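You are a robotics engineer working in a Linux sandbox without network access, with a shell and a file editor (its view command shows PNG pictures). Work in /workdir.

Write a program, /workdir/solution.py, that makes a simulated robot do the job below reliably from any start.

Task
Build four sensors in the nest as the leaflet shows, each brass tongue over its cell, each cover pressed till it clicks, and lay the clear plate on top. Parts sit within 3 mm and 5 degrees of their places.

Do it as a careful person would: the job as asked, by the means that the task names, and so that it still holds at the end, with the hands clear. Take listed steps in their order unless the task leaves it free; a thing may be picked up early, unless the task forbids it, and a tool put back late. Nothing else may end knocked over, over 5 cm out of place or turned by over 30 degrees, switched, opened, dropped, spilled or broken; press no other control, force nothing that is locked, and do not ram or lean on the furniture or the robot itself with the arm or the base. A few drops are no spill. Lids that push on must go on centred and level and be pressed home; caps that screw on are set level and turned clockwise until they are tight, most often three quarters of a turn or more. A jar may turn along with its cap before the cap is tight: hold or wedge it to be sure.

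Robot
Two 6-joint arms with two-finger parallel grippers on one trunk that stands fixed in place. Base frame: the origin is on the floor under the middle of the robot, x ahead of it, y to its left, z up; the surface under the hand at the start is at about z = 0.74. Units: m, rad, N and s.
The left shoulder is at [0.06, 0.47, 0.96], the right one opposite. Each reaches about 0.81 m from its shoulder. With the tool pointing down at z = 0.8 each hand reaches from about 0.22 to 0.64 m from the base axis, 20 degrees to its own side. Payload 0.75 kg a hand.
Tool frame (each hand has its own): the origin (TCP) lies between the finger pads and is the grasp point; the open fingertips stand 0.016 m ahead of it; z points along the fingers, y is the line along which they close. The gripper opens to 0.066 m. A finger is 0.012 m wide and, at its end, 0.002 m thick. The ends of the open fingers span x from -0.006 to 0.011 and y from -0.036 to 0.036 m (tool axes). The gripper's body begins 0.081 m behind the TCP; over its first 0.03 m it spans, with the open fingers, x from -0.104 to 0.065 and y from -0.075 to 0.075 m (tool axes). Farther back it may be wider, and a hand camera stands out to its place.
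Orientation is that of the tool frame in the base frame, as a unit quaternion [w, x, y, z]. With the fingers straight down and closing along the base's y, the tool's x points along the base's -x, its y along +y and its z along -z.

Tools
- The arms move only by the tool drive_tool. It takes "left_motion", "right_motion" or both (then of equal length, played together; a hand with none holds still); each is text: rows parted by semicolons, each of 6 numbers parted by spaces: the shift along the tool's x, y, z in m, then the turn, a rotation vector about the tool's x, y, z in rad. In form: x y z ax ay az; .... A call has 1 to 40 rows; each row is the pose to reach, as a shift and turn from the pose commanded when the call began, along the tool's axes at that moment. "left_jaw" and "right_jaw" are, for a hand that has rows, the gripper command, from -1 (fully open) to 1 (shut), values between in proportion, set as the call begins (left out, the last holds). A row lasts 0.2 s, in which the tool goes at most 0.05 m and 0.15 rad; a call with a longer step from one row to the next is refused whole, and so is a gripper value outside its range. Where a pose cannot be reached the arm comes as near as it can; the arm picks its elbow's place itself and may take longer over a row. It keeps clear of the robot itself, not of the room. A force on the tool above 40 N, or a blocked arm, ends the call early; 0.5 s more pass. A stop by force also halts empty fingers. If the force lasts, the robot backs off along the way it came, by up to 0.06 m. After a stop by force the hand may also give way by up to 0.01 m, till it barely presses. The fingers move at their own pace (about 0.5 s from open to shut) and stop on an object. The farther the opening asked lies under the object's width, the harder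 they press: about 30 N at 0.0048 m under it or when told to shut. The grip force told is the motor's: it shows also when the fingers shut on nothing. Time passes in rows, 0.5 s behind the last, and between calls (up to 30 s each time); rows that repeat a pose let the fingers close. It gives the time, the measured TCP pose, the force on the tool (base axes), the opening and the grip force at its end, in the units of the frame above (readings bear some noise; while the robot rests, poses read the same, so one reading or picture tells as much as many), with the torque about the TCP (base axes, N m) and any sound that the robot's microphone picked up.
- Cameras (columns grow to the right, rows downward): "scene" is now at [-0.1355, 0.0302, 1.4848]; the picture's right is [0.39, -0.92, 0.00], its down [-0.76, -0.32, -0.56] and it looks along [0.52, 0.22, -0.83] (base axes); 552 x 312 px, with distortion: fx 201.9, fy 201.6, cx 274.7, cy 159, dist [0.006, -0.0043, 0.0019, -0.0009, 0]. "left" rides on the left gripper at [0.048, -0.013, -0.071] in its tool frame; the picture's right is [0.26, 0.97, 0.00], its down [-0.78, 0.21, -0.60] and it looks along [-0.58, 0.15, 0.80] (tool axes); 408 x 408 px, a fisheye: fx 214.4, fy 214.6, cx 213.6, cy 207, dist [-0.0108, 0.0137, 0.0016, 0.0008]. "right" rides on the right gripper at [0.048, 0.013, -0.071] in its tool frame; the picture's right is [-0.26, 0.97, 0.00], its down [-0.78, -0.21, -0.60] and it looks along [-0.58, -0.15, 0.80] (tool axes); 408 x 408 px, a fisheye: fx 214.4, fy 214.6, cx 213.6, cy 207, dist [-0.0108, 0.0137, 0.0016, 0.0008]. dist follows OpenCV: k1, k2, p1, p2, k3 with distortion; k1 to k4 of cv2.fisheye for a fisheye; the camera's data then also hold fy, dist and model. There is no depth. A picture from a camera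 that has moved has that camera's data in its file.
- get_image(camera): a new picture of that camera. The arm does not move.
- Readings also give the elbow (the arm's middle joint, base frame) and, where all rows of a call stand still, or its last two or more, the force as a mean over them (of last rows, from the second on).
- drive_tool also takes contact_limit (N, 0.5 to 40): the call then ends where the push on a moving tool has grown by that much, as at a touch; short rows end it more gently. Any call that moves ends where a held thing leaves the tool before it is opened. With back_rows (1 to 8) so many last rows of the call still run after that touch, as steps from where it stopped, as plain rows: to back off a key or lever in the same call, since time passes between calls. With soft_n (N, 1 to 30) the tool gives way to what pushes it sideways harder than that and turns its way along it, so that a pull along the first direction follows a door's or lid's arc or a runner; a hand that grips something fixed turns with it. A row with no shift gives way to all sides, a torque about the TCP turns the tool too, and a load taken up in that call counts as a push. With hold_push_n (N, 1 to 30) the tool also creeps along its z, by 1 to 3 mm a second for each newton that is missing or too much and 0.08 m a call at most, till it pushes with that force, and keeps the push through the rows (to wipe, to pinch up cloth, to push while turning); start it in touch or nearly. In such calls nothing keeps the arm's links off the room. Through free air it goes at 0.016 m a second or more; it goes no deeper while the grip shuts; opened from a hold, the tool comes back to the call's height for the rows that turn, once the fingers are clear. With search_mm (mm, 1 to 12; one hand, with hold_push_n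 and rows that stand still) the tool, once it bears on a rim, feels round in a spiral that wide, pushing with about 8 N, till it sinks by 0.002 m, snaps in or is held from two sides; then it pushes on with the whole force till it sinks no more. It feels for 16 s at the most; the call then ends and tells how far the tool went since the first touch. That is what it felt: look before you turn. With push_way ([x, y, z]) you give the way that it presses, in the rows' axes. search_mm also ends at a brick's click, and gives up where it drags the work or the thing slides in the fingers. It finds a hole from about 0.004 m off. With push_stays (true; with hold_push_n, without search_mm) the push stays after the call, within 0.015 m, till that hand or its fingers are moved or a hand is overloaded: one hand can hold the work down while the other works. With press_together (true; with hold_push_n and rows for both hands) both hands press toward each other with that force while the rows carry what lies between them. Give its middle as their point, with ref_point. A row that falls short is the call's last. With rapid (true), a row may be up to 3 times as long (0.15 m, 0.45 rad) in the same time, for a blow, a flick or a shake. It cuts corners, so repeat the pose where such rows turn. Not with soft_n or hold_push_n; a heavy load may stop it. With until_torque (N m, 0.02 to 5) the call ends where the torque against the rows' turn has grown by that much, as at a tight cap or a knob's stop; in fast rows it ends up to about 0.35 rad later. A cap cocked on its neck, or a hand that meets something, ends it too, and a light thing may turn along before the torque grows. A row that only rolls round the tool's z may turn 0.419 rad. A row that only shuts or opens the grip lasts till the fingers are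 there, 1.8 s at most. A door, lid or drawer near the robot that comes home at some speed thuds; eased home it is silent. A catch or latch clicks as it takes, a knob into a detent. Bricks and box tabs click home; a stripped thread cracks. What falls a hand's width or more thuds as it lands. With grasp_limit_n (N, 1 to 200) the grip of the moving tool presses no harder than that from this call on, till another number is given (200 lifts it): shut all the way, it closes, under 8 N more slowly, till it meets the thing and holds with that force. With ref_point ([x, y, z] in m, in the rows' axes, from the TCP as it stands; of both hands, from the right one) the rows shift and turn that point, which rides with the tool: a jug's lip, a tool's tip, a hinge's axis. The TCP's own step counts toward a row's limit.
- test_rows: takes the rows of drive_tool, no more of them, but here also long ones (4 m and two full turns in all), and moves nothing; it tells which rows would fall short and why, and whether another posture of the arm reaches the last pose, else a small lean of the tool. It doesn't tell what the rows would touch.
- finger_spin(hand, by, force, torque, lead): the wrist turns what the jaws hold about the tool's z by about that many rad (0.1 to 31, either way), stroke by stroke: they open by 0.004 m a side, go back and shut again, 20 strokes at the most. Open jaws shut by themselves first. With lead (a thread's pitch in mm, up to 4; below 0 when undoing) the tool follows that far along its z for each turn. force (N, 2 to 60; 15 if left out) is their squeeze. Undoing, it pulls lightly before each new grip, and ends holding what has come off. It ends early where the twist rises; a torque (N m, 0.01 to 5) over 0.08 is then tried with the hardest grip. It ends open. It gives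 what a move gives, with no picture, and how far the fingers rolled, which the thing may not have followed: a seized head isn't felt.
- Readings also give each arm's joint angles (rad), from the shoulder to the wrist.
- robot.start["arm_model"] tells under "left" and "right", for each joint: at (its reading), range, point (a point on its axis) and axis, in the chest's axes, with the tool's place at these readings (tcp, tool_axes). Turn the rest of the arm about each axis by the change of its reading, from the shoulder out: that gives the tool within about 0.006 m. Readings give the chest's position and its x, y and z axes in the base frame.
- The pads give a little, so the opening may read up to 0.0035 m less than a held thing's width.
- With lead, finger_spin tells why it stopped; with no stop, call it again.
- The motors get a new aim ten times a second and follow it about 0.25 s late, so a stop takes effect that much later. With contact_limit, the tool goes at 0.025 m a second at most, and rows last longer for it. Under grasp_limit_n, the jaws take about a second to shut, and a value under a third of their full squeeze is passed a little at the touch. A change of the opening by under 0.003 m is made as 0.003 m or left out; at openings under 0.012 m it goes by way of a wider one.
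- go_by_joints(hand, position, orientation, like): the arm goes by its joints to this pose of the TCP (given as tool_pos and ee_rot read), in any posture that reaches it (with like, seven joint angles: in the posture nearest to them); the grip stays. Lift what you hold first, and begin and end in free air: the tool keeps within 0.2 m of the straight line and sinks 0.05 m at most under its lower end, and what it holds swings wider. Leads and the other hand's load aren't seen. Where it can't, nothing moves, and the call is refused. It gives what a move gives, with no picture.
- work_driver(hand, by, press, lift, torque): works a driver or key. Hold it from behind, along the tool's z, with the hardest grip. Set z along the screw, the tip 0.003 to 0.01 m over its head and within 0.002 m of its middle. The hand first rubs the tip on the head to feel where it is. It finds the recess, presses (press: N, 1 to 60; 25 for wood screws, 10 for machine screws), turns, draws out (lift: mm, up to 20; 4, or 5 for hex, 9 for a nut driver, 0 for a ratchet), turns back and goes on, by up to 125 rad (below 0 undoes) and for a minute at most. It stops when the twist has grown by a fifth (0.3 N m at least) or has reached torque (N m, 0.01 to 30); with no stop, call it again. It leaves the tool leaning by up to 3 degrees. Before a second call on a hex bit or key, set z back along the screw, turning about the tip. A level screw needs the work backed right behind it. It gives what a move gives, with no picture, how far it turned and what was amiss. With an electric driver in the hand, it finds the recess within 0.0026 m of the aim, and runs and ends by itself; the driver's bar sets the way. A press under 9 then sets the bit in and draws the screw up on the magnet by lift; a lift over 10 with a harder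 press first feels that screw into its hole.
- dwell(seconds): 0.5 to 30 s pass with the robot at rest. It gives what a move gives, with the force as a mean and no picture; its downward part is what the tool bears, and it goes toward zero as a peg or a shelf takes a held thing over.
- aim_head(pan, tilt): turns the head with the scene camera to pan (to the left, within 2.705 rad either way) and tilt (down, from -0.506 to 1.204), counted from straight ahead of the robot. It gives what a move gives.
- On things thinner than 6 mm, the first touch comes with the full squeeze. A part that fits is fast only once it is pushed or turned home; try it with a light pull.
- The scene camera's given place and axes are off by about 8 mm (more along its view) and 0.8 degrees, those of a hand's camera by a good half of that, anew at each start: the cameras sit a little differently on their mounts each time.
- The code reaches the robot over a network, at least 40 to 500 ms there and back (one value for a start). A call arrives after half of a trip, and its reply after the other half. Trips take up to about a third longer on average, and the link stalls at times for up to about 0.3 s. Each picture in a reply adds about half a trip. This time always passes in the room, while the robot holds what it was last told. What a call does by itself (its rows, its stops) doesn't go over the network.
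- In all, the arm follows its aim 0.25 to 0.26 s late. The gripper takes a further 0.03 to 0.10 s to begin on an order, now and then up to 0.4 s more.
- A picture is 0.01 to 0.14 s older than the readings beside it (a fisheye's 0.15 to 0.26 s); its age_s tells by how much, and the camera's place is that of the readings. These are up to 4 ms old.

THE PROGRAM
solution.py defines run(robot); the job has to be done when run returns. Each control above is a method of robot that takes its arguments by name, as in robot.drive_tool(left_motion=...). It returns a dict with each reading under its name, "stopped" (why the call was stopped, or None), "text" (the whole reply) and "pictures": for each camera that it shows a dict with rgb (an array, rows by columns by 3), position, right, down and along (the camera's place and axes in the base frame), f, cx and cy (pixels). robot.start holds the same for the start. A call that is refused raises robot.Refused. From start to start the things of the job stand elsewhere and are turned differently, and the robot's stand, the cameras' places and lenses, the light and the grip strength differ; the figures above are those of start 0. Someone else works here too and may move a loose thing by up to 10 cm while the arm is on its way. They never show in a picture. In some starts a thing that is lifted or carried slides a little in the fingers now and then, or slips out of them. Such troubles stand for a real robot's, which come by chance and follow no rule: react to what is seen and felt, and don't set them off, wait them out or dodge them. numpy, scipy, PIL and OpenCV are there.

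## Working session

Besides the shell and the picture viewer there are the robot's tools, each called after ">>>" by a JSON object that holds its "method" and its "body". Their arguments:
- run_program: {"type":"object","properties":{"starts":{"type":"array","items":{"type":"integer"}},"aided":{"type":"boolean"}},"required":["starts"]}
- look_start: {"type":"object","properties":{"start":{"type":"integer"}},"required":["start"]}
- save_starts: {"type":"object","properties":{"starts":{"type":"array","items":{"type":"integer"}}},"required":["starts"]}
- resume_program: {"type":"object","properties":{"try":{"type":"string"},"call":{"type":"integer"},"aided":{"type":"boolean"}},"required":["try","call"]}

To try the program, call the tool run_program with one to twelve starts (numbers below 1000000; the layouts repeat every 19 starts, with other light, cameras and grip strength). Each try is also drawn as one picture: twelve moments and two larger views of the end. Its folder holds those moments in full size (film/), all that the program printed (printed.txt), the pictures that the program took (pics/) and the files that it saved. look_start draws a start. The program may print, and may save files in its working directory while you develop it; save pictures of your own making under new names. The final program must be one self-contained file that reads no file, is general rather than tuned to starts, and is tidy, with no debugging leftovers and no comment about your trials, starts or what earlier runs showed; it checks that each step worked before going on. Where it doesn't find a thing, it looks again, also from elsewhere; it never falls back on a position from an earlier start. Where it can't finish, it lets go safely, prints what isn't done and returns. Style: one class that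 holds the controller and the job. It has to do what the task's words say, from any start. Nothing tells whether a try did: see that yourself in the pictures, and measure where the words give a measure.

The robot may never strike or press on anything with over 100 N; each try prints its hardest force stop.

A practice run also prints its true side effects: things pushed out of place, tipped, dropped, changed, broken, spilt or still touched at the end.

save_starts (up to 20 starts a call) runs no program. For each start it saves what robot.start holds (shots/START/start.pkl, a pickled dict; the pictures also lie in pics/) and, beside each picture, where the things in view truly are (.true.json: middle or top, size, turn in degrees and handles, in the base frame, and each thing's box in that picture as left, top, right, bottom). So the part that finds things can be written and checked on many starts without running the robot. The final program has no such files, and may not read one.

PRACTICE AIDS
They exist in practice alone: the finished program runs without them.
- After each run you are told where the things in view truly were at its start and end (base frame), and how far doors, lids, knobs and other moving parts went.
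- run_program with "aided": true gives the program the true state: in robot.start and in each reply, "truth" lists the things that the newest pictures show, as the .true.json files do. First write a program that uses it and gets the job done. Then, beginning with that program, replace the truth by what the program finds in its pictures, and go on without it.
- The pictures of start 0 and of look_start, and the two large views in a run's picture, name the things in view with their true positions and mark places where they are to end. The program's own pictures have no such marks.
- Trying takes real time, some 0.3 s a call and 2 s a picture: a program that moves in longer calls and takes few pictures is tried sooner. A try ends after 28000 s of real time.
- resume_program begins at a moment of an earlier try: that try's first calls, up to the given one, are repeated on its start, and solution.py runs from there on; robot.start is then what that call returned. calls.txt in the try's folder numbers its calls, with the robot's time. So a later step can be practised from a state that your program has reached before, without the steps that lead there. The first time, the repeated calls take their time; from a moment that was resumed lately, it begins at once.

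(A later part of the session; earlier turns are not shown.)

```bash
cd /workdir; sed -n 331,651p src/g_job.py
```

```text
    def close_on(self, arm, T, width):
        """Comes down on a grip and shuts the fingers; where a finger meets the ground, they close in first."""
        self.home_in(arm, backed_off(T, 8 * MM), PADS, (1.0,))
        if not self.home_in(arm, T, PADS, (0.7, 0.5, 0.5, 0.5)):
            self.set_gap(arm, width + 2 * MM)
            if norm(self.tool(arm)[:3, 3] - T[:3, 3]) > 6 * MM:
                self.glide(arm, backed_off(T, 0.02), gap=width + OPEN_WIDE)
                raise Mishap("the fingers were held up")
        self.set_gap(arm, 0.0)

    def pull_nest(self):
        """Draws the nest a little nearer, by one pin, if a pocket is hard to reach; tells whether it did."""
        now = hardship(self.arms, [self.nest.T], 2 * MM)[0]
        if now < HANDY or self.pulls >= MOST_PULLS:
            return False
        if self.nest_home is None or norm(self.nest.T[:3, 3] - self.nest_home[:3, 3]) > 0.06:
            self.nest_home = self.nest.T
        shifts = grid((0.04, 4 * MM), (0.06, 6 * MM), (0, 1)) - (0.04, 0, 0)
        goals = [pose(shift) @ self.nest_home for shift in shifts]
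        costs = hardship(self.arms, goals, 8 * MM) + 5 * norm(shifts) + 20 * (norm(shifts) > LEEWAY)
        goal = goals[costs.argmin()]
        if costs.min() > now:
            return False
        self.pulls += 1
        pins = np.array([[-PIN_X, 0, 0], [PIN_X, 0, 0]])
        ways = (apply(goal, pins) - apply(self.nest.T, pins)) * (1, 1, 0)
        pin, way = max(zip(pins, ways), key=lambda pair: norm(pair[1]))
        options = self.options("pin", self.nest.T @ pose(pin), False)
        options = [o for o in options if strain(o.arm, pose(way) @ o.T) < 2 and self.has_room(o.T, 0.03, self.obstacles())]
        if not options:
            return False
        arm, grip = options[0].arm, options[0].grip
        self.travel(arm, self.aloft(arm, options[0].T), 0.03)
        self.track_nest(self.look(arm), 8 * MM)
        T, self.nest_lost = self.nest.T @ pose(pin) @ grip.T, True
        self.glide(arm, backed_off(T, 14 * MM))
        self.close_on(arm, T, grip.width)
        lead = np.zeros(3)
        for _ in range(6):
            self.glide(arm, drawn_in(arm, pose(way + lead) @ T), 3 * MM)
            short = (T[:3, 3] + way - self.tool(arm)[:3, 3]) * (1, 1, 0)
            if norm(short) < 4 * MM or norm(lead) > 0.04:
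                break
            lead += 0.8 * short
        self.glide(arm, self.tool(arm))
        self.set_gap(arm, 0.03)
        self.lift(arm, 0.035, 8 * MM)
        self.seek_nest()
        return True

    def shove(self, kind):
        """Pushes a part of this kind that lies where no grip can take it; tells whether it did."""
        stuck = [part for part in self.loose if part.kind == kind and part.T[2, 3] < self.nest.T[2, 3] - 2 * MM
                 and not any(self.roomy(self.options(kind, part.T, True), kind, part.T, part, OPEN_NARROW))]
        plan = next(filter(None, map(self.plan_shove, stuck)), None) if self.shoves < MOST_SHOVES else None
        if plan is None:
            return False
        arm, part, before = plan.arm, plan.part, plan.part.T
        self.shoves += 1
        self.travel(arm, self.aloft(arm, plan.T), WIDEST)
        self.relocate([self.look(arm)], part, 16 * MM)
        T = drawn_in(arm, pose(part.T[:3, 3] - before[:3, 3]) @ plan.T)
        self.set_gap(arm, 0.0)
        self.glide(arm, raised(T, 18 * MM))
        self.home_in(arm, T, TIP[None], (1.0, 0.7, 0.5))
        self.glide(arm, drawn_in(arm, pose(plan.way) @ tool_pose(arm, arm.goal)), 3 * MM)
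        self.glide(arm, drawn_in(arm, pose(UP * 0.025 - 0.2 * plan.way) @ tool_pose(arm, arm.goal)))
        self.forget(part)
        self.seek(kind, plan.after[:3, 3])
        return True

    def pick(self, plan):
        """Takes a loose part as planned."""
        arm, part, grip = plan.arm, plan.part, plan.grip
        part.T = plan.source
        self.attempts.append(Record(arm=arm, T=plan.T, place=part.T[:3, 3]))
        self.travel(arm, drawn_in(arm, backed_off(plan.T, 0.02) @ pose((0, 0, -0.035))), grip.width + plan.opening)
        views = [self.look(arm)]
        self.relocate(views, part, 16 * MM)
        if strain(arm, part.T @ grip.T) == np.inf or norm(change(plan.source, part.T) * (1, 1, 1, 0.05, 0.05, 0.05)) > 8 * MM:
            raise Mishap(f"the {part.kind} needs another grip")
        self.glide(arm, backed_off(part.T @ grip.T, 14 * MM))
        views.append(self.look(arm))
        self.relocate(views, part, 4 * MM)
        self.close_on(arm, part.T @ grip.T, grip.width)
        slip = change(grip.T, inverse(part.T) @ self.tool(arm)) * (1, 0, 1, 0, 1, 0)
        held = grip.held if self.gap(arm) < 0.83 * grip.width else grip.T
        part.grip, part.rough, part.width, arm.held = inverse(changed(held, slip)), grip.rough, grip.width, part
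        self.forget(part)
        if not self.holds(arm):
            self.release(arm)
            self.lose(part, part.T[:3, 3], f"the grip on a {part.kind} missed")
        self.vacate(part)
        part.moves, part.misfit, self.snapped = part.moves + 1, False, False
        self.lift(arm, 0.02, 6 * MM)
        if not self.holds(arm):
            raise Mishap(f"the {part.kind} slipped")

    def release(self, arm):
        """Opens the fingers as far as there is room and draws them clear."""
        part, arm.held = arm.held, None
        part.T = self.tool(arm) @ part.grip
        roomy = self.has_room(raised(self.tool(arm), 2.5 * MM), part.width + OPEN_WIDE + 3 * MM, self.obstacles())
        self.loose.append(part)
        self.set_gap(arm, part.width + (OPEN_WIDE if roomy else OPEN_NARROW))
        self.lift(arm, 16 * MM)
        self.glide(arm, drawn_in(arm, raised(self.tool(arm), 8 * MM) @ pose((0, 0, -0.015))), gap=WIDEST)

    def lay_down(self, arm, T):
        """Lays the held part on the mat."""
        part = arm.held
        self.travel(arm, drawn_in(arm, raised(T @ inverse(part.grip), 0.02)))
        with suppress(Mishap):
            self.track_held(self.look(arm))
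        self.glide(arm, drawn_in(arm, raised(T @ inverse(part.grip), -2.5 * MM)), step=4 * MM)
        self.release(arm)
        part.T = flat(*part.T[:2, 3], self.mat_height, yaw_of(part.T))

    def put_aside(self, arm):
        """Lays the held part on the nearest free place on the mat, or else back where it was."""
        part = arm.held
        poses, margin = self.free_places(part.kind)
        tools, obstacles = poses @ inverse(part.grip), self.obstacles()
        cost = strain(arm, tools) + 0.02 / margin + 5 * norm(tools[:, :3, 3] - self.nest.T[:3, 3])
        self.lay_down(arm, next((poses[k] for k in np.argsort(cost)[:100] if cost[k] < np.inf
                                 and self.has_room(raised(tools[k], 3 * MM), part.width + 2 * OPEN_WIDE, obstacles)), part.T))

    def sight_seat(self, arm, pocket, radius):
        """Measures the held part and its seat in one picture; gives the seat's pose."""
        view, part = self.look(arm), arm.held
        self.track_held(view)
        self.track_nest(view, radius)
        if part.kind not in ("shell", "plate"):
            self.track_shell(view, pocket, 0.3 * MM)
        seat = self.seat(part.kind, pocket)
        if not reachable(arm, raised(seat @ inverse(part.grip), SEATS[part.kind].entry)):
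            raise Mishap(f"the {part.kind}'s seat is out of this grip's reach")
        return seat

    def insert(self, arm, pocket):
        """Lowers the held part into its seat; when it lands on a guide, it is lifted and tried again."""
        part, fits = arm.held, SEATS[arm.held.kind]
        self.travel(arm, self.aloft(arm, self.seat(part.kind, pocket) @ inverse(part.grip)))
        seat = self.sight_seat(arm, pocket, 8 * MM)
        self.glide(arm, drawn_in(arm, raised(seat @ inverse(part.grip), fits.entry + 10 * MM)))
        seat = self.sight_seat(arm, pocket, 3 * MM)
        for attempt in range(MOST_LANDINGS):
            goal, ends = seat @ inverse(part.grip), apply(part.grip, ENDS[part.kind])
            if attempt or norm(change(tool_pose(arm, arm.goal), goal)[3:5]) > 0.025:
                self.glide(arm, drawn_in(arm, raised(goal, fits.entry + 9 * MM)))
            perch = self.perch(arm, goal)
            if self.home_in(arm, raised(goal, max(fits.entry + 2.5 * MM, perch + 1.5 * MM)), ends):
                self.land(arm, raised(goal, max(perch - 2 * MM, 0)), ends)
                seat = self.sight_seat(arm, pocket, 2 * MM)
                miss = misplacement(part.kind, seat, self.tool(arm) @ part.grip)
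                if self.may_let_go(part.kind, miss, perch, attempt):
                    if part.kind == "plate":
                        self.lift(arm, -miss[:, 2].min() - 0.5 * MM, 2 * MM)
                    return
            elif attempt >= 2:
                break
            self.lift(arm, 11 * MM)
        self.missing += [(kind, seat[:3, 3]) for kind in KINDS if self.count(kind) > (kind == part.kind)]
        raise Mishap(f"the {part.kind} does not go in")

    def perch(self, arm, T):
        """How far above a tool pose the fingers may come to rest on the nest or on what sits in it."""
        fingers, around = finger_shape(round(arm.held.width, 3)), moved(self.assembly(), self.nest.T)
        heights = np.arange(0, 6 * MM, 0.5 * MM)
        return next((h for h in heights if distance_between(fingers, raised(T, h), around) > 0.6 * MM), heights[-1])

    def may_let_go(self, kind, miss, perch, attempt):
        """Whether a part that misses its seat by so much is between its guides or will drop between them."""
        fits, high = SEATS[kind], miss[:, 2].mean()
        if kind == "plate":
            return miss[:, 2].max() < fits.entry - 4 * MM
        allowed = 0.7 + 0.03 * attempt + 0.6 * max(1 - high / (0.55 * fits.entry), 0)
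        return high < max(1.3 * fits.entry, perch + 1.5 * MM) + 0.15 * MM * attempt and np.abs(miss[:, :2]).max() < allowed * fits.play

    def measure_laid(self, views, part, pocket):
        """Fits a part that lies in or near its seat; gives how high and how far aside it lies, against the limits."""
        kind, fits, before = part.kind, SEATS[part.kind], self.nest.T
        self.track_nest(views[-1], 4 * MM)
        for view in views[:-1]:
            view.T = self.nest.T @ inverse(before) @ view.T
        seat, shape, others = self.seat(kind, pocket), SHAPES[kind], self.obstacles(but=part).solids
        cov, starts = spread(3 * MM, 3 * MM, 0.1, 0.1), [seat @ tilt for tilt in SLIGHT_TILTS]
        found = fit(views, shape, seat, cov, (4, 3, 2, 2), others=others, slack=0.2 * MM)
        other = best_of(fit(views, shape, T, cov, (4, 3, 2, 2), others=others, slack=0.2 * MM)
                        for T in search(views[-1], shape, starts, grid(*[(9 * MM, 1.5 * MM)] * 2, (3 * MM, 3 * MM)), 1.0, others=others))
        found = other if other.score > found.score + 0.03 else found
        part.T, miss = found.T, misplacement(kind, seat, found.T)
        found.excess = max(miss[:, 2].max() / min(0.6 * fits.entry, 3.5 * MM), np.abs(miss[:, :2]).max() / (fits.play + 1.1 * MM))
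        found.seen = found.score > KINDS[kind].sure * 0.55
        return found

    def confirm(self, arm, part, pocket, views):
        """Checks that a part sits in its seat, from more sides if one picture leaves doubt."""
        more = self.look_at(arm, self.seat(part.kind, pocket)[:3, 3], CLOSE_VIEWS)
        while True:
            found = self.measure_laid(views, part, pocket) if views else Record(seen=False)
            beyond_doubt = found.seen and found.excess < 0.85 and len(views) > (part.kind in ("cell", "module"))
            if beyond_doubt or (view := next(more, None)) is None:
                break
            views.append(view)
        if not found.seen:
            self.lose(part, self.seat(part.kind, pocket)[:3, 3], f"the {part.kind} is not in its seat")
        if found.excess > 1 or part.kind == "cover" and not self.press_cover(pocket, part):
            part.misfit = True
            raise Mishap(f"the {part.kind} does not sit right")
        self.forget(part)
        if part.kind == "shell":
            within = inverse(self.nest.T) @ part.T
            self.sensors[pocket]["shell"] = flat(*within[:2, 3], 0, yaw_of(within))
            self.track_shell(views[-1], pocket, 1 * MM)
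        else:
            self.sensors[pocket][part.kind] = COVER_HOME if part.kind == "cover" else SEATS[part.kind].T

    def press_cover(self, pocket, part):
        """Presses the middle of a cover with the shut fingers, ever harder, until it clicks."""
        for _ in range(2):
            if self.snapped:
                break
            top, obstacles = apply(self.seat("cover", pocket), UP * 12 * MM), self.obstacles(but=part)
            ways = sorted(((strain(arm, T) + cost + 0.5 * arm.parked, arm, T) for arm in self.arms
                           for T, cost in pressing_poses(arm, top)), key=lambda way: way[0])
            _, arm, T = next((way for way in ways if way[0] < np.inf and self.has_room(way[2], 0.0, obstacles)), ways[0])
            self.travel(arm, drawn_in(arm, raised(T, 0.025)), 0.0)
            before = self.nest.T
            self.track_nest(self.look(arm), 4 * MM)
            T = self.nest.T @ inverse(before) @ T
            self.glide(arm, raised(T, 10 * MM))
            self.home_in(arm, raised(T, 4 * MM), PADS, (1.0, 0.6))
            self.lift(arm, -5 * MM)
            rest, give = joints_for(arm, arm.command), -jacobian(arm, self.joints(arm), TIP)[2] / STIFFNESS
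            for force in PRESSES:
                if not self.snapped:
                    self.send(arm, [within_reach(rest + give * force)] * 3)
            self.send(arm, [rest] * 2)
            self.lift(arm, 0.03, 8 * MM)
        return self.snapped

    # ------------------------------------------------------------ the job

    def steps_left(self):
        """The leaflet's steps that are still to do, each as a kind of part and the pockets that lack it."""
        steps = [(kind, [pocket for pocket in pockets if kind not in self.sensors[pocket]]) for kind, pockets in STEPS]
        return [(kind, lacking) for kind, lacking in steps if lacking]

    def install(self, kind, pockets):
        """Brings one part of this kind home in one of these pockets, or a stage nearer."""
        for part in self.loose:
            for pocket in pockets:
                seat = self.seat(kind, pocket)
                if part.kind == kind and not part.misfit and norm(part.T[:3, 3] - seat[:3, 3]) < 6 * MM:
                    return self.confirm(self.nearest_arm(seat[:3, 3]), part, pocket, [])
        if kind != "plate" and self.pull_nest():
            return None
        plan = self.plan(kind, pockets)
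        if plan is None:
            return self.shove(kind) or self.seek_everywhere()
        self.pick(plan)
        if plan.relay is not None:
            if plan.part.moves > MOST_MOVES:
                raise CannotFinish(f"no grip brings the {kind} to its place")
            return self.lay_down(plan.arm, plan.relay)
        self.insert(plan.arm, plan.pocket)
        self.release(plan.arm)
        return self.confirm(plan.arm, plan.part, plan.pocket, [self.look(plan.arm)])

    def free_hands(self):
        """Brings both arms under control again and empties them."""
        for arm in self.arms:
            if arm.adrift:
                self.regain(arm)
            if arm.held is not None and self.gap(arm) < 0.5 * arm.held.width:
                self.missing.append((arm.held.kind, self.tool(arm)[:3, 3]))
                arm.held = None
        if self.nest_lost:
            self.seek_nest()
        for arm in self.arms:
            if arm.held is not None:
                self.put_aside(arm)

    def work(self):
        for _ in range(MOST_SETBACKS):
            try:
                self.free_hands()
                while self.missing:
                    self.seek(*self.missing.pop())
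                while steps := self.steps_left():
                    self.install(*steps[0])
                return
            except (Mishap, ValueError, self.robot.Refused) as mishap:
                print(f"Setback: {mishap}.")
        raise CannotFinish("too much went wrong")

    def withdraw(self):
        """Lays down what is held and takes both hands clear of the work."""
        self.nest_lost = False
        for _ in range(3):
            with suppress(Mishap, self.robot.Refused):
                self.free_hands()
                for arm in self.arms:
                    if not arm.parked:
                        self.park(arm)
                return

    def run(self):
        try:
            self.take_stock(self.get_bearings())
            self.work()
        except (CannotFinish, Mishap, self.robot.Refused) as reason:
            print(f"Stopping: {reason}.")
        self.withdraw()
        left = [f"{kind} in pocket {pocket + 1}" if kind != "plate" else kind for kind, pockets in self.steps_left() for pocket in pockets]
        print("Not done: " + ", ".join(left) + "." if left else "Four sensors are built and the plate lies on top.")


def run(robot):
    SensorBuilder(robot).run()
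```

>>> {"method": "run_program", "body": {"starts": [41,42,44,45,46,48,50,51], "aided": true}}

```text
start 41: the program ran to its end; ended at 1666 s after 720 calls; force stops 0; side effects: none; picture: runs/025_start41/film.png
truly, at the start (base frame, m): sensor nest middle [0.465, 0.04, 0.779], turned -90.0 degrees; sensor shell middle [0.331, 0.251, 0.763], turned -94.0 degrees; button cell middle [0.44, -0.135, 0.761], turned -90.0 degrees; radio module middle [0.542, -0.107, 0.755], turned 7.0 degrees; sensor shell middle [0.333, 0.35, 0.763], turned -171.0 degrees; button cell middle [0.44, -0.193, 0.761], turned -90.0 degrees; radio module middle [0.298, 0.097, 0.755], turned 138.0 degrees; sensor shell middle [0.465, 0.246, 0.763], turned -88.0 degrees; button cell middle [0.44, -0.251, 0.761], turned -90.0 degrees; radio module middle [0.342, -0.358, 0.755], turned -9.0 degrees; sensor shell middle [0.465, 0.357, 0.763], turned -85.0 degrees; button cell middle [0.44, -0.309, 0.761], turned -90.0 degrees; radio module middle [0.469, -0.368, 0.75], turned 23.0 degrees; weight plate middle [0.575, 0.31, 0.776], turned -90.0 degrees; snap cover middle [0.313, -0.031, 0.757], turned 176.0 degrees; snap cover middle [0.515, -0.275, 0.757], turned -90.0 degrees
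truly, at the end (base frame, m): sensor nest middle [0.464, 0.04, 0.779], turned -90.0 degrees; sensor shell middle [0.354, 0.111, 0.77], turned 31.0 degrees; button cell middle [0.44, -0.135, 0.761], turned -90.0 degrees; sensor shell middle [0.411, -0.007, 0.777], turned 90.0 degrees; button cell middle [0.497, 0.01, 0.777], turned 167.0 degrees; radio module middle [0.298, 0.098, 0.755], turned 143.0 degrees; sensor shell middle [0.517, -0.007, 0.777], turned -90.0 degrees; radio module middle [0.342, -0.358, 0.755], turned -9.0 degrees; sensor shell middle [0.518, 0.087, 0.777], turned -90.0 degrees; button cell middle [0.432, 0.069, 0.767], turned 117.0 degrees; radio module middle [0.471, -0.368, 0.75], turned 11.0 degrees; weight plate middle [0.575, 0.31, 0.776], turned -90.0 degrees; snap cover middle [0.313, -0.031, 0.757], turned 176.0 degrees; snap cover middle [0.431, -0.007, 0.779], turned 91.0 degrees; snap cover middle [0.61, -0.129, 0.757], turned 108.0 degrees; snap cover middle [0.585, -0.275, 0.757], turned -90.0 degrees
Setback: dropped.
Setback: a shell is not where it was.
Setback: dropped.
Setback: dropped.
Setback: dropped.
Setback: dropped.
Setback: dropped.
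Setback: the shell does not sit right.
Setback: dropped.
Setback: dropped.
Setback: stopped in row 34 (right hand): the held thing left the tool.
Setback: the cell does not sit right.
Stopping: a part can't be found or can't be brought to its place.
Not done: cell in pocket 2, cell in pocket 4, module in pocket 2, module in pocket 3, module in pocket 4, cover in pocket 2, cover in pocket 3, cover in pocket 4, plate.
real 1566 s cpu 476

start 42: the program ran to its end; ended at 1854 s after 871 calls; force stops 0; side effects: none; picture: runs/025_start42/film.png
truly, at the start (base frame, m): sensor nest middle [0.463, 0.036, 0.779], turned -90.0 degrees; sensor shell middle [0.306, -0.06, 0.768], turned -93.0 degrees; button cell middle [0.439, -0.139, 0.761], turned -90.0 degrees; radio module middle [0.591, -0.018, 0.755], turned -79.0 degrees; sensor shell middle [0.318, 0.333, 0.763], turned -177.0 degrees; button cell middle [0.44, -0.197, 0.761], turned -90.0 degrees; radio module middle [0.612, -0.169, 0.755], turned -13.0 degrees; sensor shell middle [0.462, 0.242, 0.763], turned -88.0 degrees; button cell middle [0.44, -0.255, 0.761], turned -90.0 degrees; radio module middle [0.312, -0.275, 0.755], turned 79.0 degrees; sensor shell middle [0.447, 0.453, 0.759], turned 69.0 degrees; button cell middle [0.441, -0.313, 0.761], turned -90.0 degrees; radio module middle [0.37, -0.271, 0.755], turned -169.0 degrees; weight plate middle [0.571, 0.307, 0.776], turned -90.0 degrees; snap cover middle [0.515, -0.168, 0.757], turned -90.0 degrees; snap cover middle [0.516, -0.278, 0.757], turned -90.0 degrees
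truly, at the end (base frame, m): sensor nest middle [0.463, 0.036, 0.779], turned -89.0 degrees; sensor shell middle [0.516, -0.01, 0.777], turned -89.0 degrees; sensor shell middle [0.409, 0.083, 0.777], turned 91.0 degrees; sensor shell middle [0.516, 0.084, 0.777], turned -89.0 degrees; sensor shell middle [0.41, -0.011, 0.777], turned 91.0 degrees; weight plate middle [0.463, 0.037, 0.803], turned 91.0 degrees; snap cover middle [0.429, 0.083, 0.779], turned -89.0 degrees; snap cover middle [0.43, -0.011, 0.779], turned -90.0 degrees; snap cover middle [0.496, 0.084, 0.779], turned 91.0 degrees; snap cover middle [0.496, -0.01, 0.779], turned -89.0 degrees
Setback: dropped.
Setback: dropped.
Setback: the shell does not sit right.
Setback: dropped.
Setback: right hand out of reach, approached as far as the arm can.
Setback: right hand out of reach, approached as far as the arm can.
Setback: dropped.
Setback: dropped.
Setback: dropped.
Setback: dropped.
Setback: the cover needs another grip.
Four sensors are built and the plate lies on top.
real 1437 s cpu 215

start 44: the program ran to its end; ended at 1028 s after 381 calls; force stops 0; side effects: none; picture: runs/025_start44/film.png
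truly, at the start (base frame, m): sensor nest middle [0.515, 0.04, 0.779], turned -90.0 degrees; sensor shell middle [0.396, 0.238, 0.763], turned -72.0 degrees; button cell middle [0.49, -0.135, 0.761], turned -90.0 degrees; radio module middle [0.349, -0.316, 0.755], turned -38.0 degrees; sensor shell middle [0.376, 0.434, 0.766], turned -170.0 degrees; button cell middle [0.49, -0.193, 0.761], turned -90.0 degrees; radio module middle [0.355, 0.13, 0.755], turned 7.0 degrees; sensor shell middle [0.515, 0.246, 0.763], turned -88.0 degrees; button cell middle [0.49, -0.251, 0.761], turned -90.0 degrees; radio module middle [0.378, -0.209, 0.755], turned -115.0 degrees; sensor shell middle [0.515, 0.406, 0.763], turned -137.0 degrees; button cell middle [0.49, -0.309, 0.761], turned -90.0 degrees; radio module middle [0.441, -0.291, 0.755], turned 31.0 degrees; weight plate middle [0.625, 0.31, 0.776], turned -90.0 degrees; snap cover middle [0.555, -0.134, 0.757], turned -54.0 degrees; snap cover middle [0.565, -0.275, 0.757], turned -90.0 degrees
truly, at the end (base frame, m): sensor nest middle [0.496, 0.063, 0.779], turned -82.0 degrees; sensor shell middle [0.437, 0.103, 0.777], turned 98.0 degrees; button cell middle [0.49, -0.135, 0.761], turned -90.0 degrees; radio module middle [0.349, -0.316, 0.755], turned -38.0 degrees; sensor shell middle [0.553, 0.139, 0.78], turned -103.0 degrees; button cell middle [0.49, -0.193, 0.761], turned -90.0 degrees; radio module middle [0.355, 0.13, 0.755], turned 7.0 degrees; sensor shell middle [0.543, 0.116, 0.777], turned -82.0 degrees; button cell middle [0.49, -0.251, 0.761], turned -90.0 degrees; radio module middle [0.378, -0.209, 0.755], turned -115.0 degrees; sensor shell middle [0.45, 0.009, 0.777], turned 98.0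 degrees; button cell middle [0.49, -0.309, 0.761], turned -90.0 degrees; radio module middle [0.441, -0.291, 0.755], turned 31.0 degrees; weight plate middle [0.625, 0.31, 0.776], turned -90.0 degrees; snap cover middle [0.555, -0.134, 0.757], turned -54.0 degrees; snap cover middle [0.565, -0.275, 0.757], turned -90.0 degrees
Setback: dropped.
Setback: dropped.
Setback: the shell needs another grip.
Setback: dropped.
Stopping: a part can't be found or can't be brought to its place.
Not done: shell in pocket 2, cell in pocket 1, module in pocket 1, cover in pocket 1, cell in pocket 2, cell in pocket 3, cell in pocket 4, module in pocket 2, module in pocket 3, module in pocket 4, cover in pocket 2, cover in pocket 3, cover in pocket 4, plate.
real 1212 s cpu 339

start 45: the program ran to its end; ended at 1976 s after 908 calls; force stops 0; side effects: none; picture: runs/025_start45/film.png
truly, at the start (base frame, m): sensor nest middle [0.445, 0.029, 0.779], turned 14.0 degrees; sensor shell middle [0.364, 0.247, 0.763], turned -95.0 degrees; button cell middle [0.44, -0.132, 0.761], turned -91.0 degrees; radio module middle [0.291, -0.162, 0.749], turned -88.0 degrees; sensor shell middle [0.344, 0.349, 0.763], turned 99.0 degrees; button cell middle [0.439, -0.19, 0.761], turned -91.0 degrees; radio module middle [0.317, -0.226, 0.755], turned 112.0 degrees; sensor shell middle [0.467, 0.313, 0.763], turned -66.0 degrees; button cell middle [0.439, -0.248, 0.761], turned -91.0 degrees; radio module middle [0.389, -0.336, 0.755], turned 93.0 degrees; sensor shell middle [0.474, 0.453, 0.76], turned 63.0 degrees; button cell middle [0.438, -0.306, 0.761], turned -91.0 degrees; radio module middle [0.298, -0.292, 0.755], turned -49.0 degrees; weight plate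 middle [0.579, 0.312, 0.776], turned -91.0 degrees; snap cover middle [0.51, -0.13, 0.757], turned 24.0 degrees; snap cover middle [0.514, -0.273, 0.757], turned -91.0 degrees
truly, at the end (base frame, m): sensor nest middle [0.445, 0.029, 0.779], turned 14.0 degrees; sensor shell middle [0.412, -0.034, 0.777], turned -166.0 degrees; sensor shell middle [0.504, -0.012, 0.777], turned -166.0 degrees; sensor shell middle [0.388, 0.069, 0.777], turned 14.0 degrees; sensor shell middle [0.478, 0.092, 0.777], turned 14.0 degrees; weight plate middle [0.445, 0.029, 0.803], turned -166.0 degrees; snap cover middle [0.407, -0.014, 0.779], turned 14.0 degrees; snap cover middle [0.393, 0.049, 0.779], turned 13.0 degrees; snap cover middle [0.483, 0.072, 0.779], turned -167.0 degrees; snap cover middle [0.499, 0.008, 0.779], turned -166.0 degrees
Setback: dropped.
Setback: dropped.
Setback: the shell needs another grip.
Setback: dropped.
Setback: dropped.
Setback: dropped.
Setback: a cell is not where it was.
Setback: dropped.
Setback: dropped.
Setback: dropped.
Four sensors are built and the plate lies on top.
real 1574 s cpu 251

start 46: the program ran to its end; ended at 2322 s after 1089 calls; force stops 0; side effects: none; picture: runs/025_start46/film.png
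truly, at the start (base frame, m): sensor nest middle [0.515, -0.01, 0.779], turned -90.0 degrees; sensor shell middle [0.41, 0.194, 0.763], turned -94.0 degrees; button cell middle [0.49, -0.185, 0.761], turned -90.0 degrees; radio module middle [0.647, -0.101, 0.755], turned -23.0 degrees; sensor shell middle [0.42, 0.304, 0.763], turned 7.0 degrees; button cell middle [0.49, -0.243, 0.761], turned -90.0 degrees; radio module middle [0.433, -0.264, 0.755], turned -4.0 degrees; sensor shell middle [0.515, 0.196, 0.763], turned -88.0 degrees; button cell middle [0.49, -0.301, 0.761], turned -90.0 degrees; radio module middle [0.404, -0.418, 0.749], turned 32.0 degrees; sensor shell middle [0.515, 0.307, 0.763], turned -85.0 degrees; button cell middle [0.49, -0.359, 0.761], turned -90.0 degrees; radio module middle [0.362, -0.296, 0.755], turned 155.0 degrees; weight plate middle [0.625, 0.26, 0.776], turned -90.0 degrees; snap cover middle [0.505, -0.419, 0.754], turned 3.0 degrees; snap cover middle [0.544, -0.337, 0.757], turned -110.0 degrees
truly, at the end (base frame, m): sensor nest middle [0.488, -0.007, 0.779], turned -88.0 degrees; sensor shell middle [0.433, 0.038, 0.777], turned 92.0 degrees; radio module middle [0.453, 0.046, 0.779], turned 91.0 degrees; sensor shell middle [0.436, -0.056, 0.777], turned 92.0 degrees; sensor shell middle [0.543, -0.052, 0.777], turned -88.0 degrees; button cell middle [0.454, 0.021, 0.777], turned 178.0 degrees; sensor shell middle [0.539, 0.042, 0.777], turned -88.0 degrees; weight plate middle [0.625, 0.26, 0.776], turned -90.0 degrees; snap cover middle [0.506, -0.417, 0.757], turned -2.0 degrees; snap cover middle [0.457, -0.055, 0.779], turned -88.0 degrees; snap cover middle [0.522, -0.053, 0.779], turned -88.0 degrees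; snap cover middle [0.519, 0.041, 0.779], turned -89.0 degrees
Setback: dropped.
Setback: dropped.
Setback: dropped.
Setback: dropped.
Setback: dropped.
Setback: dropped.
Setback: dropped.
Setback: dropped.
Setback: the shell needs another grip.
Setback: the grip on a cover missed.
Setback: a cover is not where it was.
Setback: a cover is not where it was.
Setback: a cover is not where it was.
Setback: a cover is not where it was.
Stopping: a part can't be found or can't be brought to its place.
Not done: cover in pocket 3, plate.
real 1927 s cpu 459

start 48: the program ran to its end; ended at 2620 s after 1265 calls; force stops 0; side effects: none; picture: runs/025_start48/film.png
truly, at the start (base frame, m): sensor nest middle [0.515, -0.11, 0.779], turned -90.0 degrees; sensor shell middle [0.41, 0.094, 0.763], turned -94.0 degrees; button cell middle [0.49, -0.285, 0.761], turned -90.0 degrees; radio module middle [0.39, 0.016, 0.755], turned -134.0 degrees; sensor shell middle [0.41, 0.205, 0.763], turned -91.0 degrees; button cell middle [0.49, -0.343, 0.761], turned -90.0 degrees; radio module middle [0.368, -0.056, 0.755], turned -60.0 degrees; sensor shell middle [0.515, 0.096, 0.763], turned -88.0 degrees; button cell middle [0.49, -0.401, 0.761], turned -90.0 degrees; radio module middle [0.636, -0.221, 0.755], turned -169.0 degrees; sensor shell middle [0.513, 0.226, 0.763], turned 33.0 degrees; button cell middle [0.49, -0.459, 0.761], turned -90.0 degrees; radio module middle [0.413, -0.486, 0.755], turned -136.0 degrees; weight plate middle [0.625, 0.16, 0.776], turned -90.0 degrees; snap cover middle [0.565, -0.315, 0.757], turned -90.0 degrees; snap cover middle [0.565, -0.425, 0.757], turned -90.0 degrees
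truly, at the end (base frame, m): sensor nest middle [0.516, -0.11, 0.779], turned -90.0 degrees; sensor shell middle [0.463, -0.063, 0.777], turned 90.0 degrees; button cell middle [0.491, -0.285, 0.761], turned -90.0 degrees; radio module middle [0.391, 0.016, 0.755], turned -134.0 degrees; sensor shell middle [0.412, -0.297, 0.763], turned 101.0 degrees; button cell middle [0.491, -0.343, 0.761], turned -90.0 degrees; radio module middle [0.369, -0.055, 0.755], turned -60.0 degrees; sensor shell middle [0.538, -0.159, 0.777], turned -29.0 degrees; button cell middle [0.491, -0.401, 0.761], turned -90.0 degrees; radio module middle [0.637, -0.22, 0.755], turned -169.0 degrees; sensor shell middle [0.569, -0.063, 0.777], turned -90.0 degrees; button cell middle [0.491, -0.459, 0.761], turned -90.0 degrees; radio module middle [0.414, -0.486, 0.755], turned -136.0 degrees; weight plate middle [0.625, 0.16, 0.776], turned -90.0 degrees; snap cover middle [0.565, -0.315, 0.757], turned -90.0 degrees; snap cover middle [0.565, -0.425, 0.757], turned -90.0 degrees
Setback: a shell is not where it was.
Setback: dropped.
Setback: dropped.
Setback: dropped.
Setback: stopped in row 5 (left hand): the held thing left the tool.
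Setback: dropped.
Setback: dropped.
Setback: the shell needs another grip.
Setback: dropped.
Setback: dropped.
Setback: the shell needs another grip.
Setback: dropped.
Setback: the shell does not go in.
Setback: the shell does not go in.
Setback: the shell needs another grip.
Setback: the shell needs another grip.
Setback: the shell does not go in.
Setback: the shell does not go in.
Setback: the shell does not go in.
Setback: the shell does not go in.
Setback: the shell does not go in.
Setback: the shell does not go in.
Setback: the shell does not go in.
Setback: the shell does not go in.
Setback: the shell does not go in.
Setback: the shell does not go in.
Setback: the shell does not go in.
Setback: the shell does not go in.
Setback: the shell does not go in.
Setback: the shell does not go in.
Setback: stopped in row 5 (right hand): the held thing left the tool.
Setback: the shell does not go in.
Setback: the shell does not go in.
Setback: the shell does not go in.
Setback: the shell does not go in.
Setback: the shell does not go in.
Setback: the shell does not go in.
Setback: the shell does not go in.
Setback: the shell does not go in.
Setback: the shell does not go in.
Stopping: too much went wrong.
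Not done: shell in pocket 2, cell in pocket 1, module in pocket 1, cover in pocket 1, cell in pocket 2, cell in pocket 3, cell in pocket 4, module in pocket 2, module in pocket 3, module in pocket 4, cover in pocket 2, cover in pocket 3, cover in pocket 4, plate.
real 2065 s cpu 306

start 50: the program ran to its end; ended at 2544 s after 1140 calls; force stops 0; side effects: none; picture: runs/025_start50/film.png
truly, at the start (base frame, m): sensor nest middle [0.449, 0.075, 0.779], turned 92.0 degrees; sensor shell middle [0.353, 0.258, 0.763], turned -93.0 degrees; button cell middle [0.44, -0.119, 0.761], turned -89.0 degrees; radio module middle [0.301, 0.005, 0.755], turned 44.0 degrees; sensor shell middle [0.35, 0.369, 0.763], turned -90.0 degrees; button cell middle [0.441, -0.177, 0.761], turned -89.0 degrees; radio module middle [0.336, -0.225, 0.755], turned -92.0 degrees; sensor shell middle [0.454, 0.28, 0.763], turned 179.0 degrees; button cell middle [0.443, -0.235, 0.761], turned -89.0 degrees; radio module middle [0.378, -0.095, 0.755], turned 129.0 degrees; sensor shell middle [0.453, 0.387, 0.763], turned -176.0 degrees; button cell middle [0.444, -0.293, 0.761], turned -89.0 degrees; radio module middle [0.323, -0.322, 0.755], turned -146.0 degrees; weight plate middle [0.566, 0.329, 0.776], turned -89.0 degrees; snap cover middle [0.521, -0.132, 0.757], turned 128.0 degrees; snap cover middle [0.518, -0.257, 0.757], turned -89.0 degrees
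truly, at the end (base frame, m): sensor nest middle [0.453, 0.073, 0.779], turned 91.0 degrees; sensor shell middle [0.506, 0.12, 0.777], turned -89.0 degrees; sensor shell middle [0.399, 0.025, 0.777], turned 91.0 degrees; sensor shell middle [0.399, 0.119, 0.777], turned 91.0 degrees; sensor shell middle [0.506, 0.026, 0.777], turned -89.0 degrees; weight plate middle [0.452, 0.073, 0.803], turned 91.0 degrees; snap cover middle [0.419, 0.12, 0.779], turned -90.0 degrees; snap cover middle [0.42, 0.025, 0.779], turned 91.0 degrees; snap cover middle [0.485, 0.12, 0.779], turned -89.0 degrees; snap cover middle [0.486, 0.026, 0.779], turned -89.0 degrees
Setback: dropped.
Setback: dropped.
Setback: dropped.
Setback: the shell needs another grip.
Setback: dropped.
Setback: dropped.
Setback: the shell needs another grip.
Setback: a shell is not where it was.
Setback: the shell needs another grip.
Setback: dropped.
Setback: dropped.
Setback: dropped.
Setback: a cover is not where it was.
Setback: the grip on a cover missed.
Setback: the grip on a cover missed.
Setback: the cover needs another grip.
Four sensors are built and the plate lies on top.
real 2108 s cpu 510

start 51: the program ran to its end; ended at 1649 s after 848 calls; force stops 0; side effects: none; picture: runs/025_start51/film.png
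truly, at the start (base frame, m): sensor nest middle [0.46, -0.121, 0.779], turned -90.0 degrees; sensor shell middle [0.343, 0.052, 0.763], turned 100.0 degrees; button cell middle [0.436, -0.296, 0.761], turned -90.0 degrees; radio module middle [0.59, -0.106, 0.755], turned -35.0 degrees; sensor shell middle [0.331, 0.295, 0.759], turned 64.0 degrees; button cell middle [0.436, -0.354, 0.761], turned -90.0 degrees; radio module middle [0.334, -0.379, 0.755], turned -92.0 degrees; sensor shell middle [0.459, 0.085, 0.763], turned -88.0 degrees; button cell middle [0.436, -0.412, 0.761], turned -90.0 degrees; radio module middle [0.33, -0.083, 0.755], turned -170.0 degrees; sensor shell middle [0.445, 0.199, 0.763], turned 89.0 degrees; button cell middle [0.437, -0.47, 0.761], turned -90.0 degrees; radio module middle [0.306, -0.513, 0.755], turned -22.0 degrees; weight plate middle [0.568, 0.15, 0.776], turned -90.0 degrees; snap cover middle [0.511, -0.326, 0.757], turned -90.0 degrees; snap cover middle [0.511, -0.436, 0.757], turned -90.0 degrees
truly, at the end (base frame, m): sensor nest middle [0.46, -0.121, 0.779], turned -90.0 degrees; sensor shell middle [0.514, -0.167, 0.777], turned -90.0 degrees; sensor shell middle [0.513, -0.074, 0.777], turned -90.0 degrees; sensor shell middle [0.406, -0.168, 0.777], turned 90.0 degrees; sensor shell middle [0.407, -0.074, 0.777], turned 90.0 degrees; weight plate middle [0.459, -0.121, 0.803], turned -90.0 degrees; snap cover middle [0.427, -0.168, 0.779], turned -89.0 degrees; snap cover middle [0.427, -0.074, 0.779], turned -89.0 degrees; snap cover middle [0.493, -0.074, 0.779], turned 90.0 degrees; snap cover middle [0.494, -0.167, 0.779], turned -89.0 degrees
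Setback: a shell is not where it was.
Setback: dropped.
Setback: dropped.
Setback: dropped.
Setback: dropped.
Setback: dropped.
Setback: dropped.
Setback: dropped.
Setback: dropped.
Setback: the plate needs another grip.
Four sensors are built and the plate lies on top.
real 1386 s cpu 241
```

```bash
cd /workdir; for s in 41 44; do echo == $s; grep -E "DROP|truth|FOUND|RESURVEY|MISHAP|SEEK" runs/025_start$s/log.txt | cut -c1-170 | awk 'NR>17' | tail -60; done
```

```text
== 41
 264 MISHAP dropped gaps [ 0.0 66.0]
 274 FOUND shell [495.4 -11.4 766.7] yaw -79 slope 4
 274   truth shell [355.0 111.0 770.0] tilt 17 foot 744
 274   truth shell [521.0  -3.0 780.0] tilt 5 foot 765
 280 MISHAP the shell does not sit right gaps [66.0 66.0]
 298 DROP shell [490.7  -8.3 771.2] nest [-46.7 -33.4   7.7]
 300 MISHAP dropped gaps [ 0.0 66.0]
 310 FOUND shell [491.3 -10.5 763.1] yaw -90 slope 0
 310   truth shell [354.0 111.0 770.0] tilt 16 foot 744
 310   truth shell [518.0  -7.0 777.0] tilt 0 foot 765
 327 DROP cell [424.2 -27.2 815.6] nest [-64.9  33.5  52.7]
 329 MISHAP dropped gaps [66.0  0.0]
 339 FOUND cell [416.4 -34.9 775.5] yaw -1 slope 0
 339   truth cell [422.0 -31.0 780.0] tilt 13 foot 775
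 351 MISHAP stopped in row 34 (right hand): the held thing left the tool gaps [66.0  0.0]
 361 FOUND cell [312.7 -71.8 745.1] yaw 0 slope 0
 361   truth cell [321.0 -67.0 753.0] tilt 0 foot 751
 569 MISHAP the cell does not sit right gaps [66.0 66.0]
 569 RESURVEY
 599 FOUND plate [569.2 306.6 754.8] yaw 89 slope 0
 599 FOUND cover [303.7 -33.0 744.0] yaw -3 slope 1
 599 FOUND cover [ 606.5 -135.1  746.2] yaw 107 slope 0
 599 FOUND cover [319.0  35.7 769.6] yaw 90 slope 51
 599 FOUND module [286.5  99.8 743.5] yaw 149 slope 33
 599 FOUND module [ 340.3 -362.7  747.9] yaw -8 slope 0
 599 FOUND module [ 470.1 -368.1  742.4] yaw 11 slope 31
 599 FOUND cell [ 433.5 -139.0  758.6] yaw 0 slope 4
 599 RESURVEY
 629 FOUND plate [570.3 308.0 760.0] yaw 89 slope 1
 629 FOUND cover [ 578.3 -278.4  746.0] yaw 89 slope 0
 629 FOUND cover [305.2 -34.0 747.2] yaw -4 slope 0
 629 FOUND module [ 340.3 -362.3  747.8] yaw -9 slope 0
 629 FOUND module [286.9 101.7 742.0] yaw 147 slope 35
 629 FOUND module [ 470.7 -368.2  742.4] yaw 12 slope 35
 629 FOUND cell [ 433.5 -138.4  758.7] yaw 0 slope 0
 629 RESURVEY
 659 FOUND plate [569.7 306.9 755.6] yaw 89 slope 0
 659 FOUND cover [ 605.9 -132.1  744.7] yaw 107 slope 1
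 659 FOUND cover [ 579.8 -278.8  745.7] yaw 90 slope 1
 659 FOUND module [287.3 101.2 742.5] yaw 148 slope 34
 659 FOUND module [ 471.2 -368.2  743.0] yaw 10 slope 38
 659 FOUND module [ 340.8 -361.9  748.6] yaw -9 slope 0
 659 FOUND cell [ 433.4 -138.8  758.5] yaw 1 slope 0
 659 RESURVEY
 689 FOUND plate [569.1 306.7 755.1] yaw 89 slope 0
 689 FOUND cover [303.7 -33.1 744.5] yaw 175 slope 1
 689 FOUND cover [ 606.6 -130.3  744.0] yaw 107 slope 1
 689 FOUND module [287.0 100.0 743.7] yaw 149 slope 34
 689 FOUND module [ 340.7 -362.7  747.4] yaw -9 slope 0
 689 FOUND module [ 470.4 -368.2  742.8] yaw 10 slope 31
 689 FOUND cell [ 433.7 -139.0  757.7] yaw 1 slope 0
 689 RESURVEY
 719 FOUND plate [569.6 306.7 756.1] yaw 89 slope 0
 719 FOUND cover [ 578.5 -278.4  745.9] yaw 89 slope 0
 719 FOUND cover [304.8 -34.1 747.2] yaw -4 slope 0
 719 FOUND module [ 340.6 -362.2  747.7] yaw -9 slope 0
 719 FOUND module [286.8 101.8 742.0] yaw 148 slope 34
 719 FOUND module [ 471.1 -368.2  742.8] yaw 12 slope 35
 719 FOUND cell [ 433.6 -138.2  759.0] yaw 0 slope 0
 719 RESURVEY
== 44
 260 FOUND cell [ 488.6 -307.3  758.3] yaw 0 slope 0
 260 FOUND cell [ 488.1 -191.8  759.6] yaw 0 slope 0
 260 FOUND cell [ 487.0 -134.0  760.9] yaw 0 slope 0
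 260 RESURVEY
 290 FOUND plate [618.1 312.4 758.5] yaw 90 slope 0
 290 FOUND cover [ 562.9 -271.9  747.2] yaw 90 slope 0
 290 FOUND cover [ 553.7 -133.1  748.9] yaw 126 slope 0
 290 FOUND cover [ 634.7 -273.0  748.3] yaw 90 slope 0
 290 FOUND cover [ 645.7 -144.5  748.7] yaw 20 slope 0
 290 FOUND module [ 444.7 -286.4  750.2] yaw 30 slope 0
 290 FOUND module [356.5 131.8 750.6] yaw 7 slope 0
 290 FOUND module [ 352.4 -321.3  749.6] yaw -37 slope 0
 290 FOUND module [ 372.7 -215.6  751.2] yaw -114 slope 0
 290 FOUND cell [ 487.3 -192.8  757.7] yaw 0 slope 0
 290 FOUND cell [ 487.3 -134.2  759.7] yaw 0 slope 0
 290 FOUND cell [ 488.0 -307.8  758.9] yaw -1 slope 0
 290 FOUND cell [ 488.0 -250.0  758.7] yaw 0 slope 0
 290 RESURVEY
 320 FOUND plate [618.4 312.0 758.8] yaw 90 slope 0
 320 FOUND cover [ 635.9 -273.0  748.1] yaw 89 slope 0
 320 FOUND cover [ 554.0 -132.6  749.1] yaw 126 slope 0
 320 FOUND cover [ 564.3 -273.5  748.4] yaw 90 slope 0
 320 FOUND cover [ 646.8 -144.8  748.7] yaw 20 slope 0
 320 FOUND module [ 445.1 -287.7  749.9] yaw 30 slope 0
 320 FOUND module [ 372.3 -216.0  749.8] yaw -114 slope 0
 320 FOUND module [ 353.5 -320.8  750.5] yaw -37 slope 0
 320 FOUND module [356.7 130.5 750.2] yaw 7 slope 0
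 320 FOUND cell [ 487.9 -250.0  756.7] yaw 0 slope 0
 320 FOUND cell [ 487.8 -192.4  758.3] yaw -1 slope 0
 320 FOUND cell [ 487.2 -133.9  758.4] yaw 0 slope 0
 320 FOUND cell [ 488.9 -307.8  758.7] yaw 0 slope 0
 320 RESURVEY
 350 FOUND plate [619.5 312.0 758.8] yaw 90 slope 1
 350 FOUND cover [ 553.1 -132.1  749.4] yaw 126 slope 0
 350 FOUND cover [ 647.0 -143.8  747.9] yaw 20 slope 0
 350 FOUND cover [ 565.2 -274.9  748.2] yaw 90 slope 0
 350 FOUND cover [ 636.5 -272.1  747.7] yaw 90 slope 0
 350 FOUND module [ 353.4 -322.4  749.5] yaw -37 slope 0
 350 FOUND module [356.5 131.3 749.9] yaw 7 slope 0
 350 FOUND module [ 372.8 -216.1  748.9] yaw -114 slope 0
 350 FOUND module [ 445.2 -285.7  751.2] yaw 31 slope 0
 350 FOUND cell [ 488.4 -249.1  757.6] yaw 0 slope 0
 350 FOUND cell [ 487.8 -191.8  758.6] yaw -1 slope 0
 350 FOUND cell [ 488.8 -307.5  758.4] yaw -1 slope 0
 350 FOUND cell [ 487.3 -134.0  759.7] yaw 0 slope 0
 350 RESURVEY
 380 FOUND plate [618.5 312.7 758.9] yaw 90 slope 0
 380 FOUND cover [ 562.5 -272.0  747.2] yaw 90 slope 0
 380 FOUND cover [ 553.5 -133.1  747.9] yaw 126 slope 0
 380 FOUND cover [ 633.8 -273.1  747.2] yaw 90 slope 0
 380 FOUND cover [ 646.1 -144.1  748.8] yaw 20 slope 0
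 380 FOUND module [ 444.6 -286.4  749.8] yaw 30 slope 0
 380 FOUND module [ 372.3 -216.4  751.1] yaw -114 slope 0
 380 FOUND module [356.5 131.9 750.0] yaw 7 slope 0
 380 FOUND module [ 352.0 -321.3  749.9] yaw -37 slope 0
 380 FOUND cell [ 487.9 -192.6  757.3] yaw -1 slope 0
 380 FOUND cell [ 487.0 -134.4  759.4] yaw 0 slope 0
 380 FOUND cell [ 487.9 -307.7  759.2] yaw 0 slope 0
 380 FOUND cell [ 488.4 -249.3  758.4] yaw -1 slope 0
 380 RESURVEY
```

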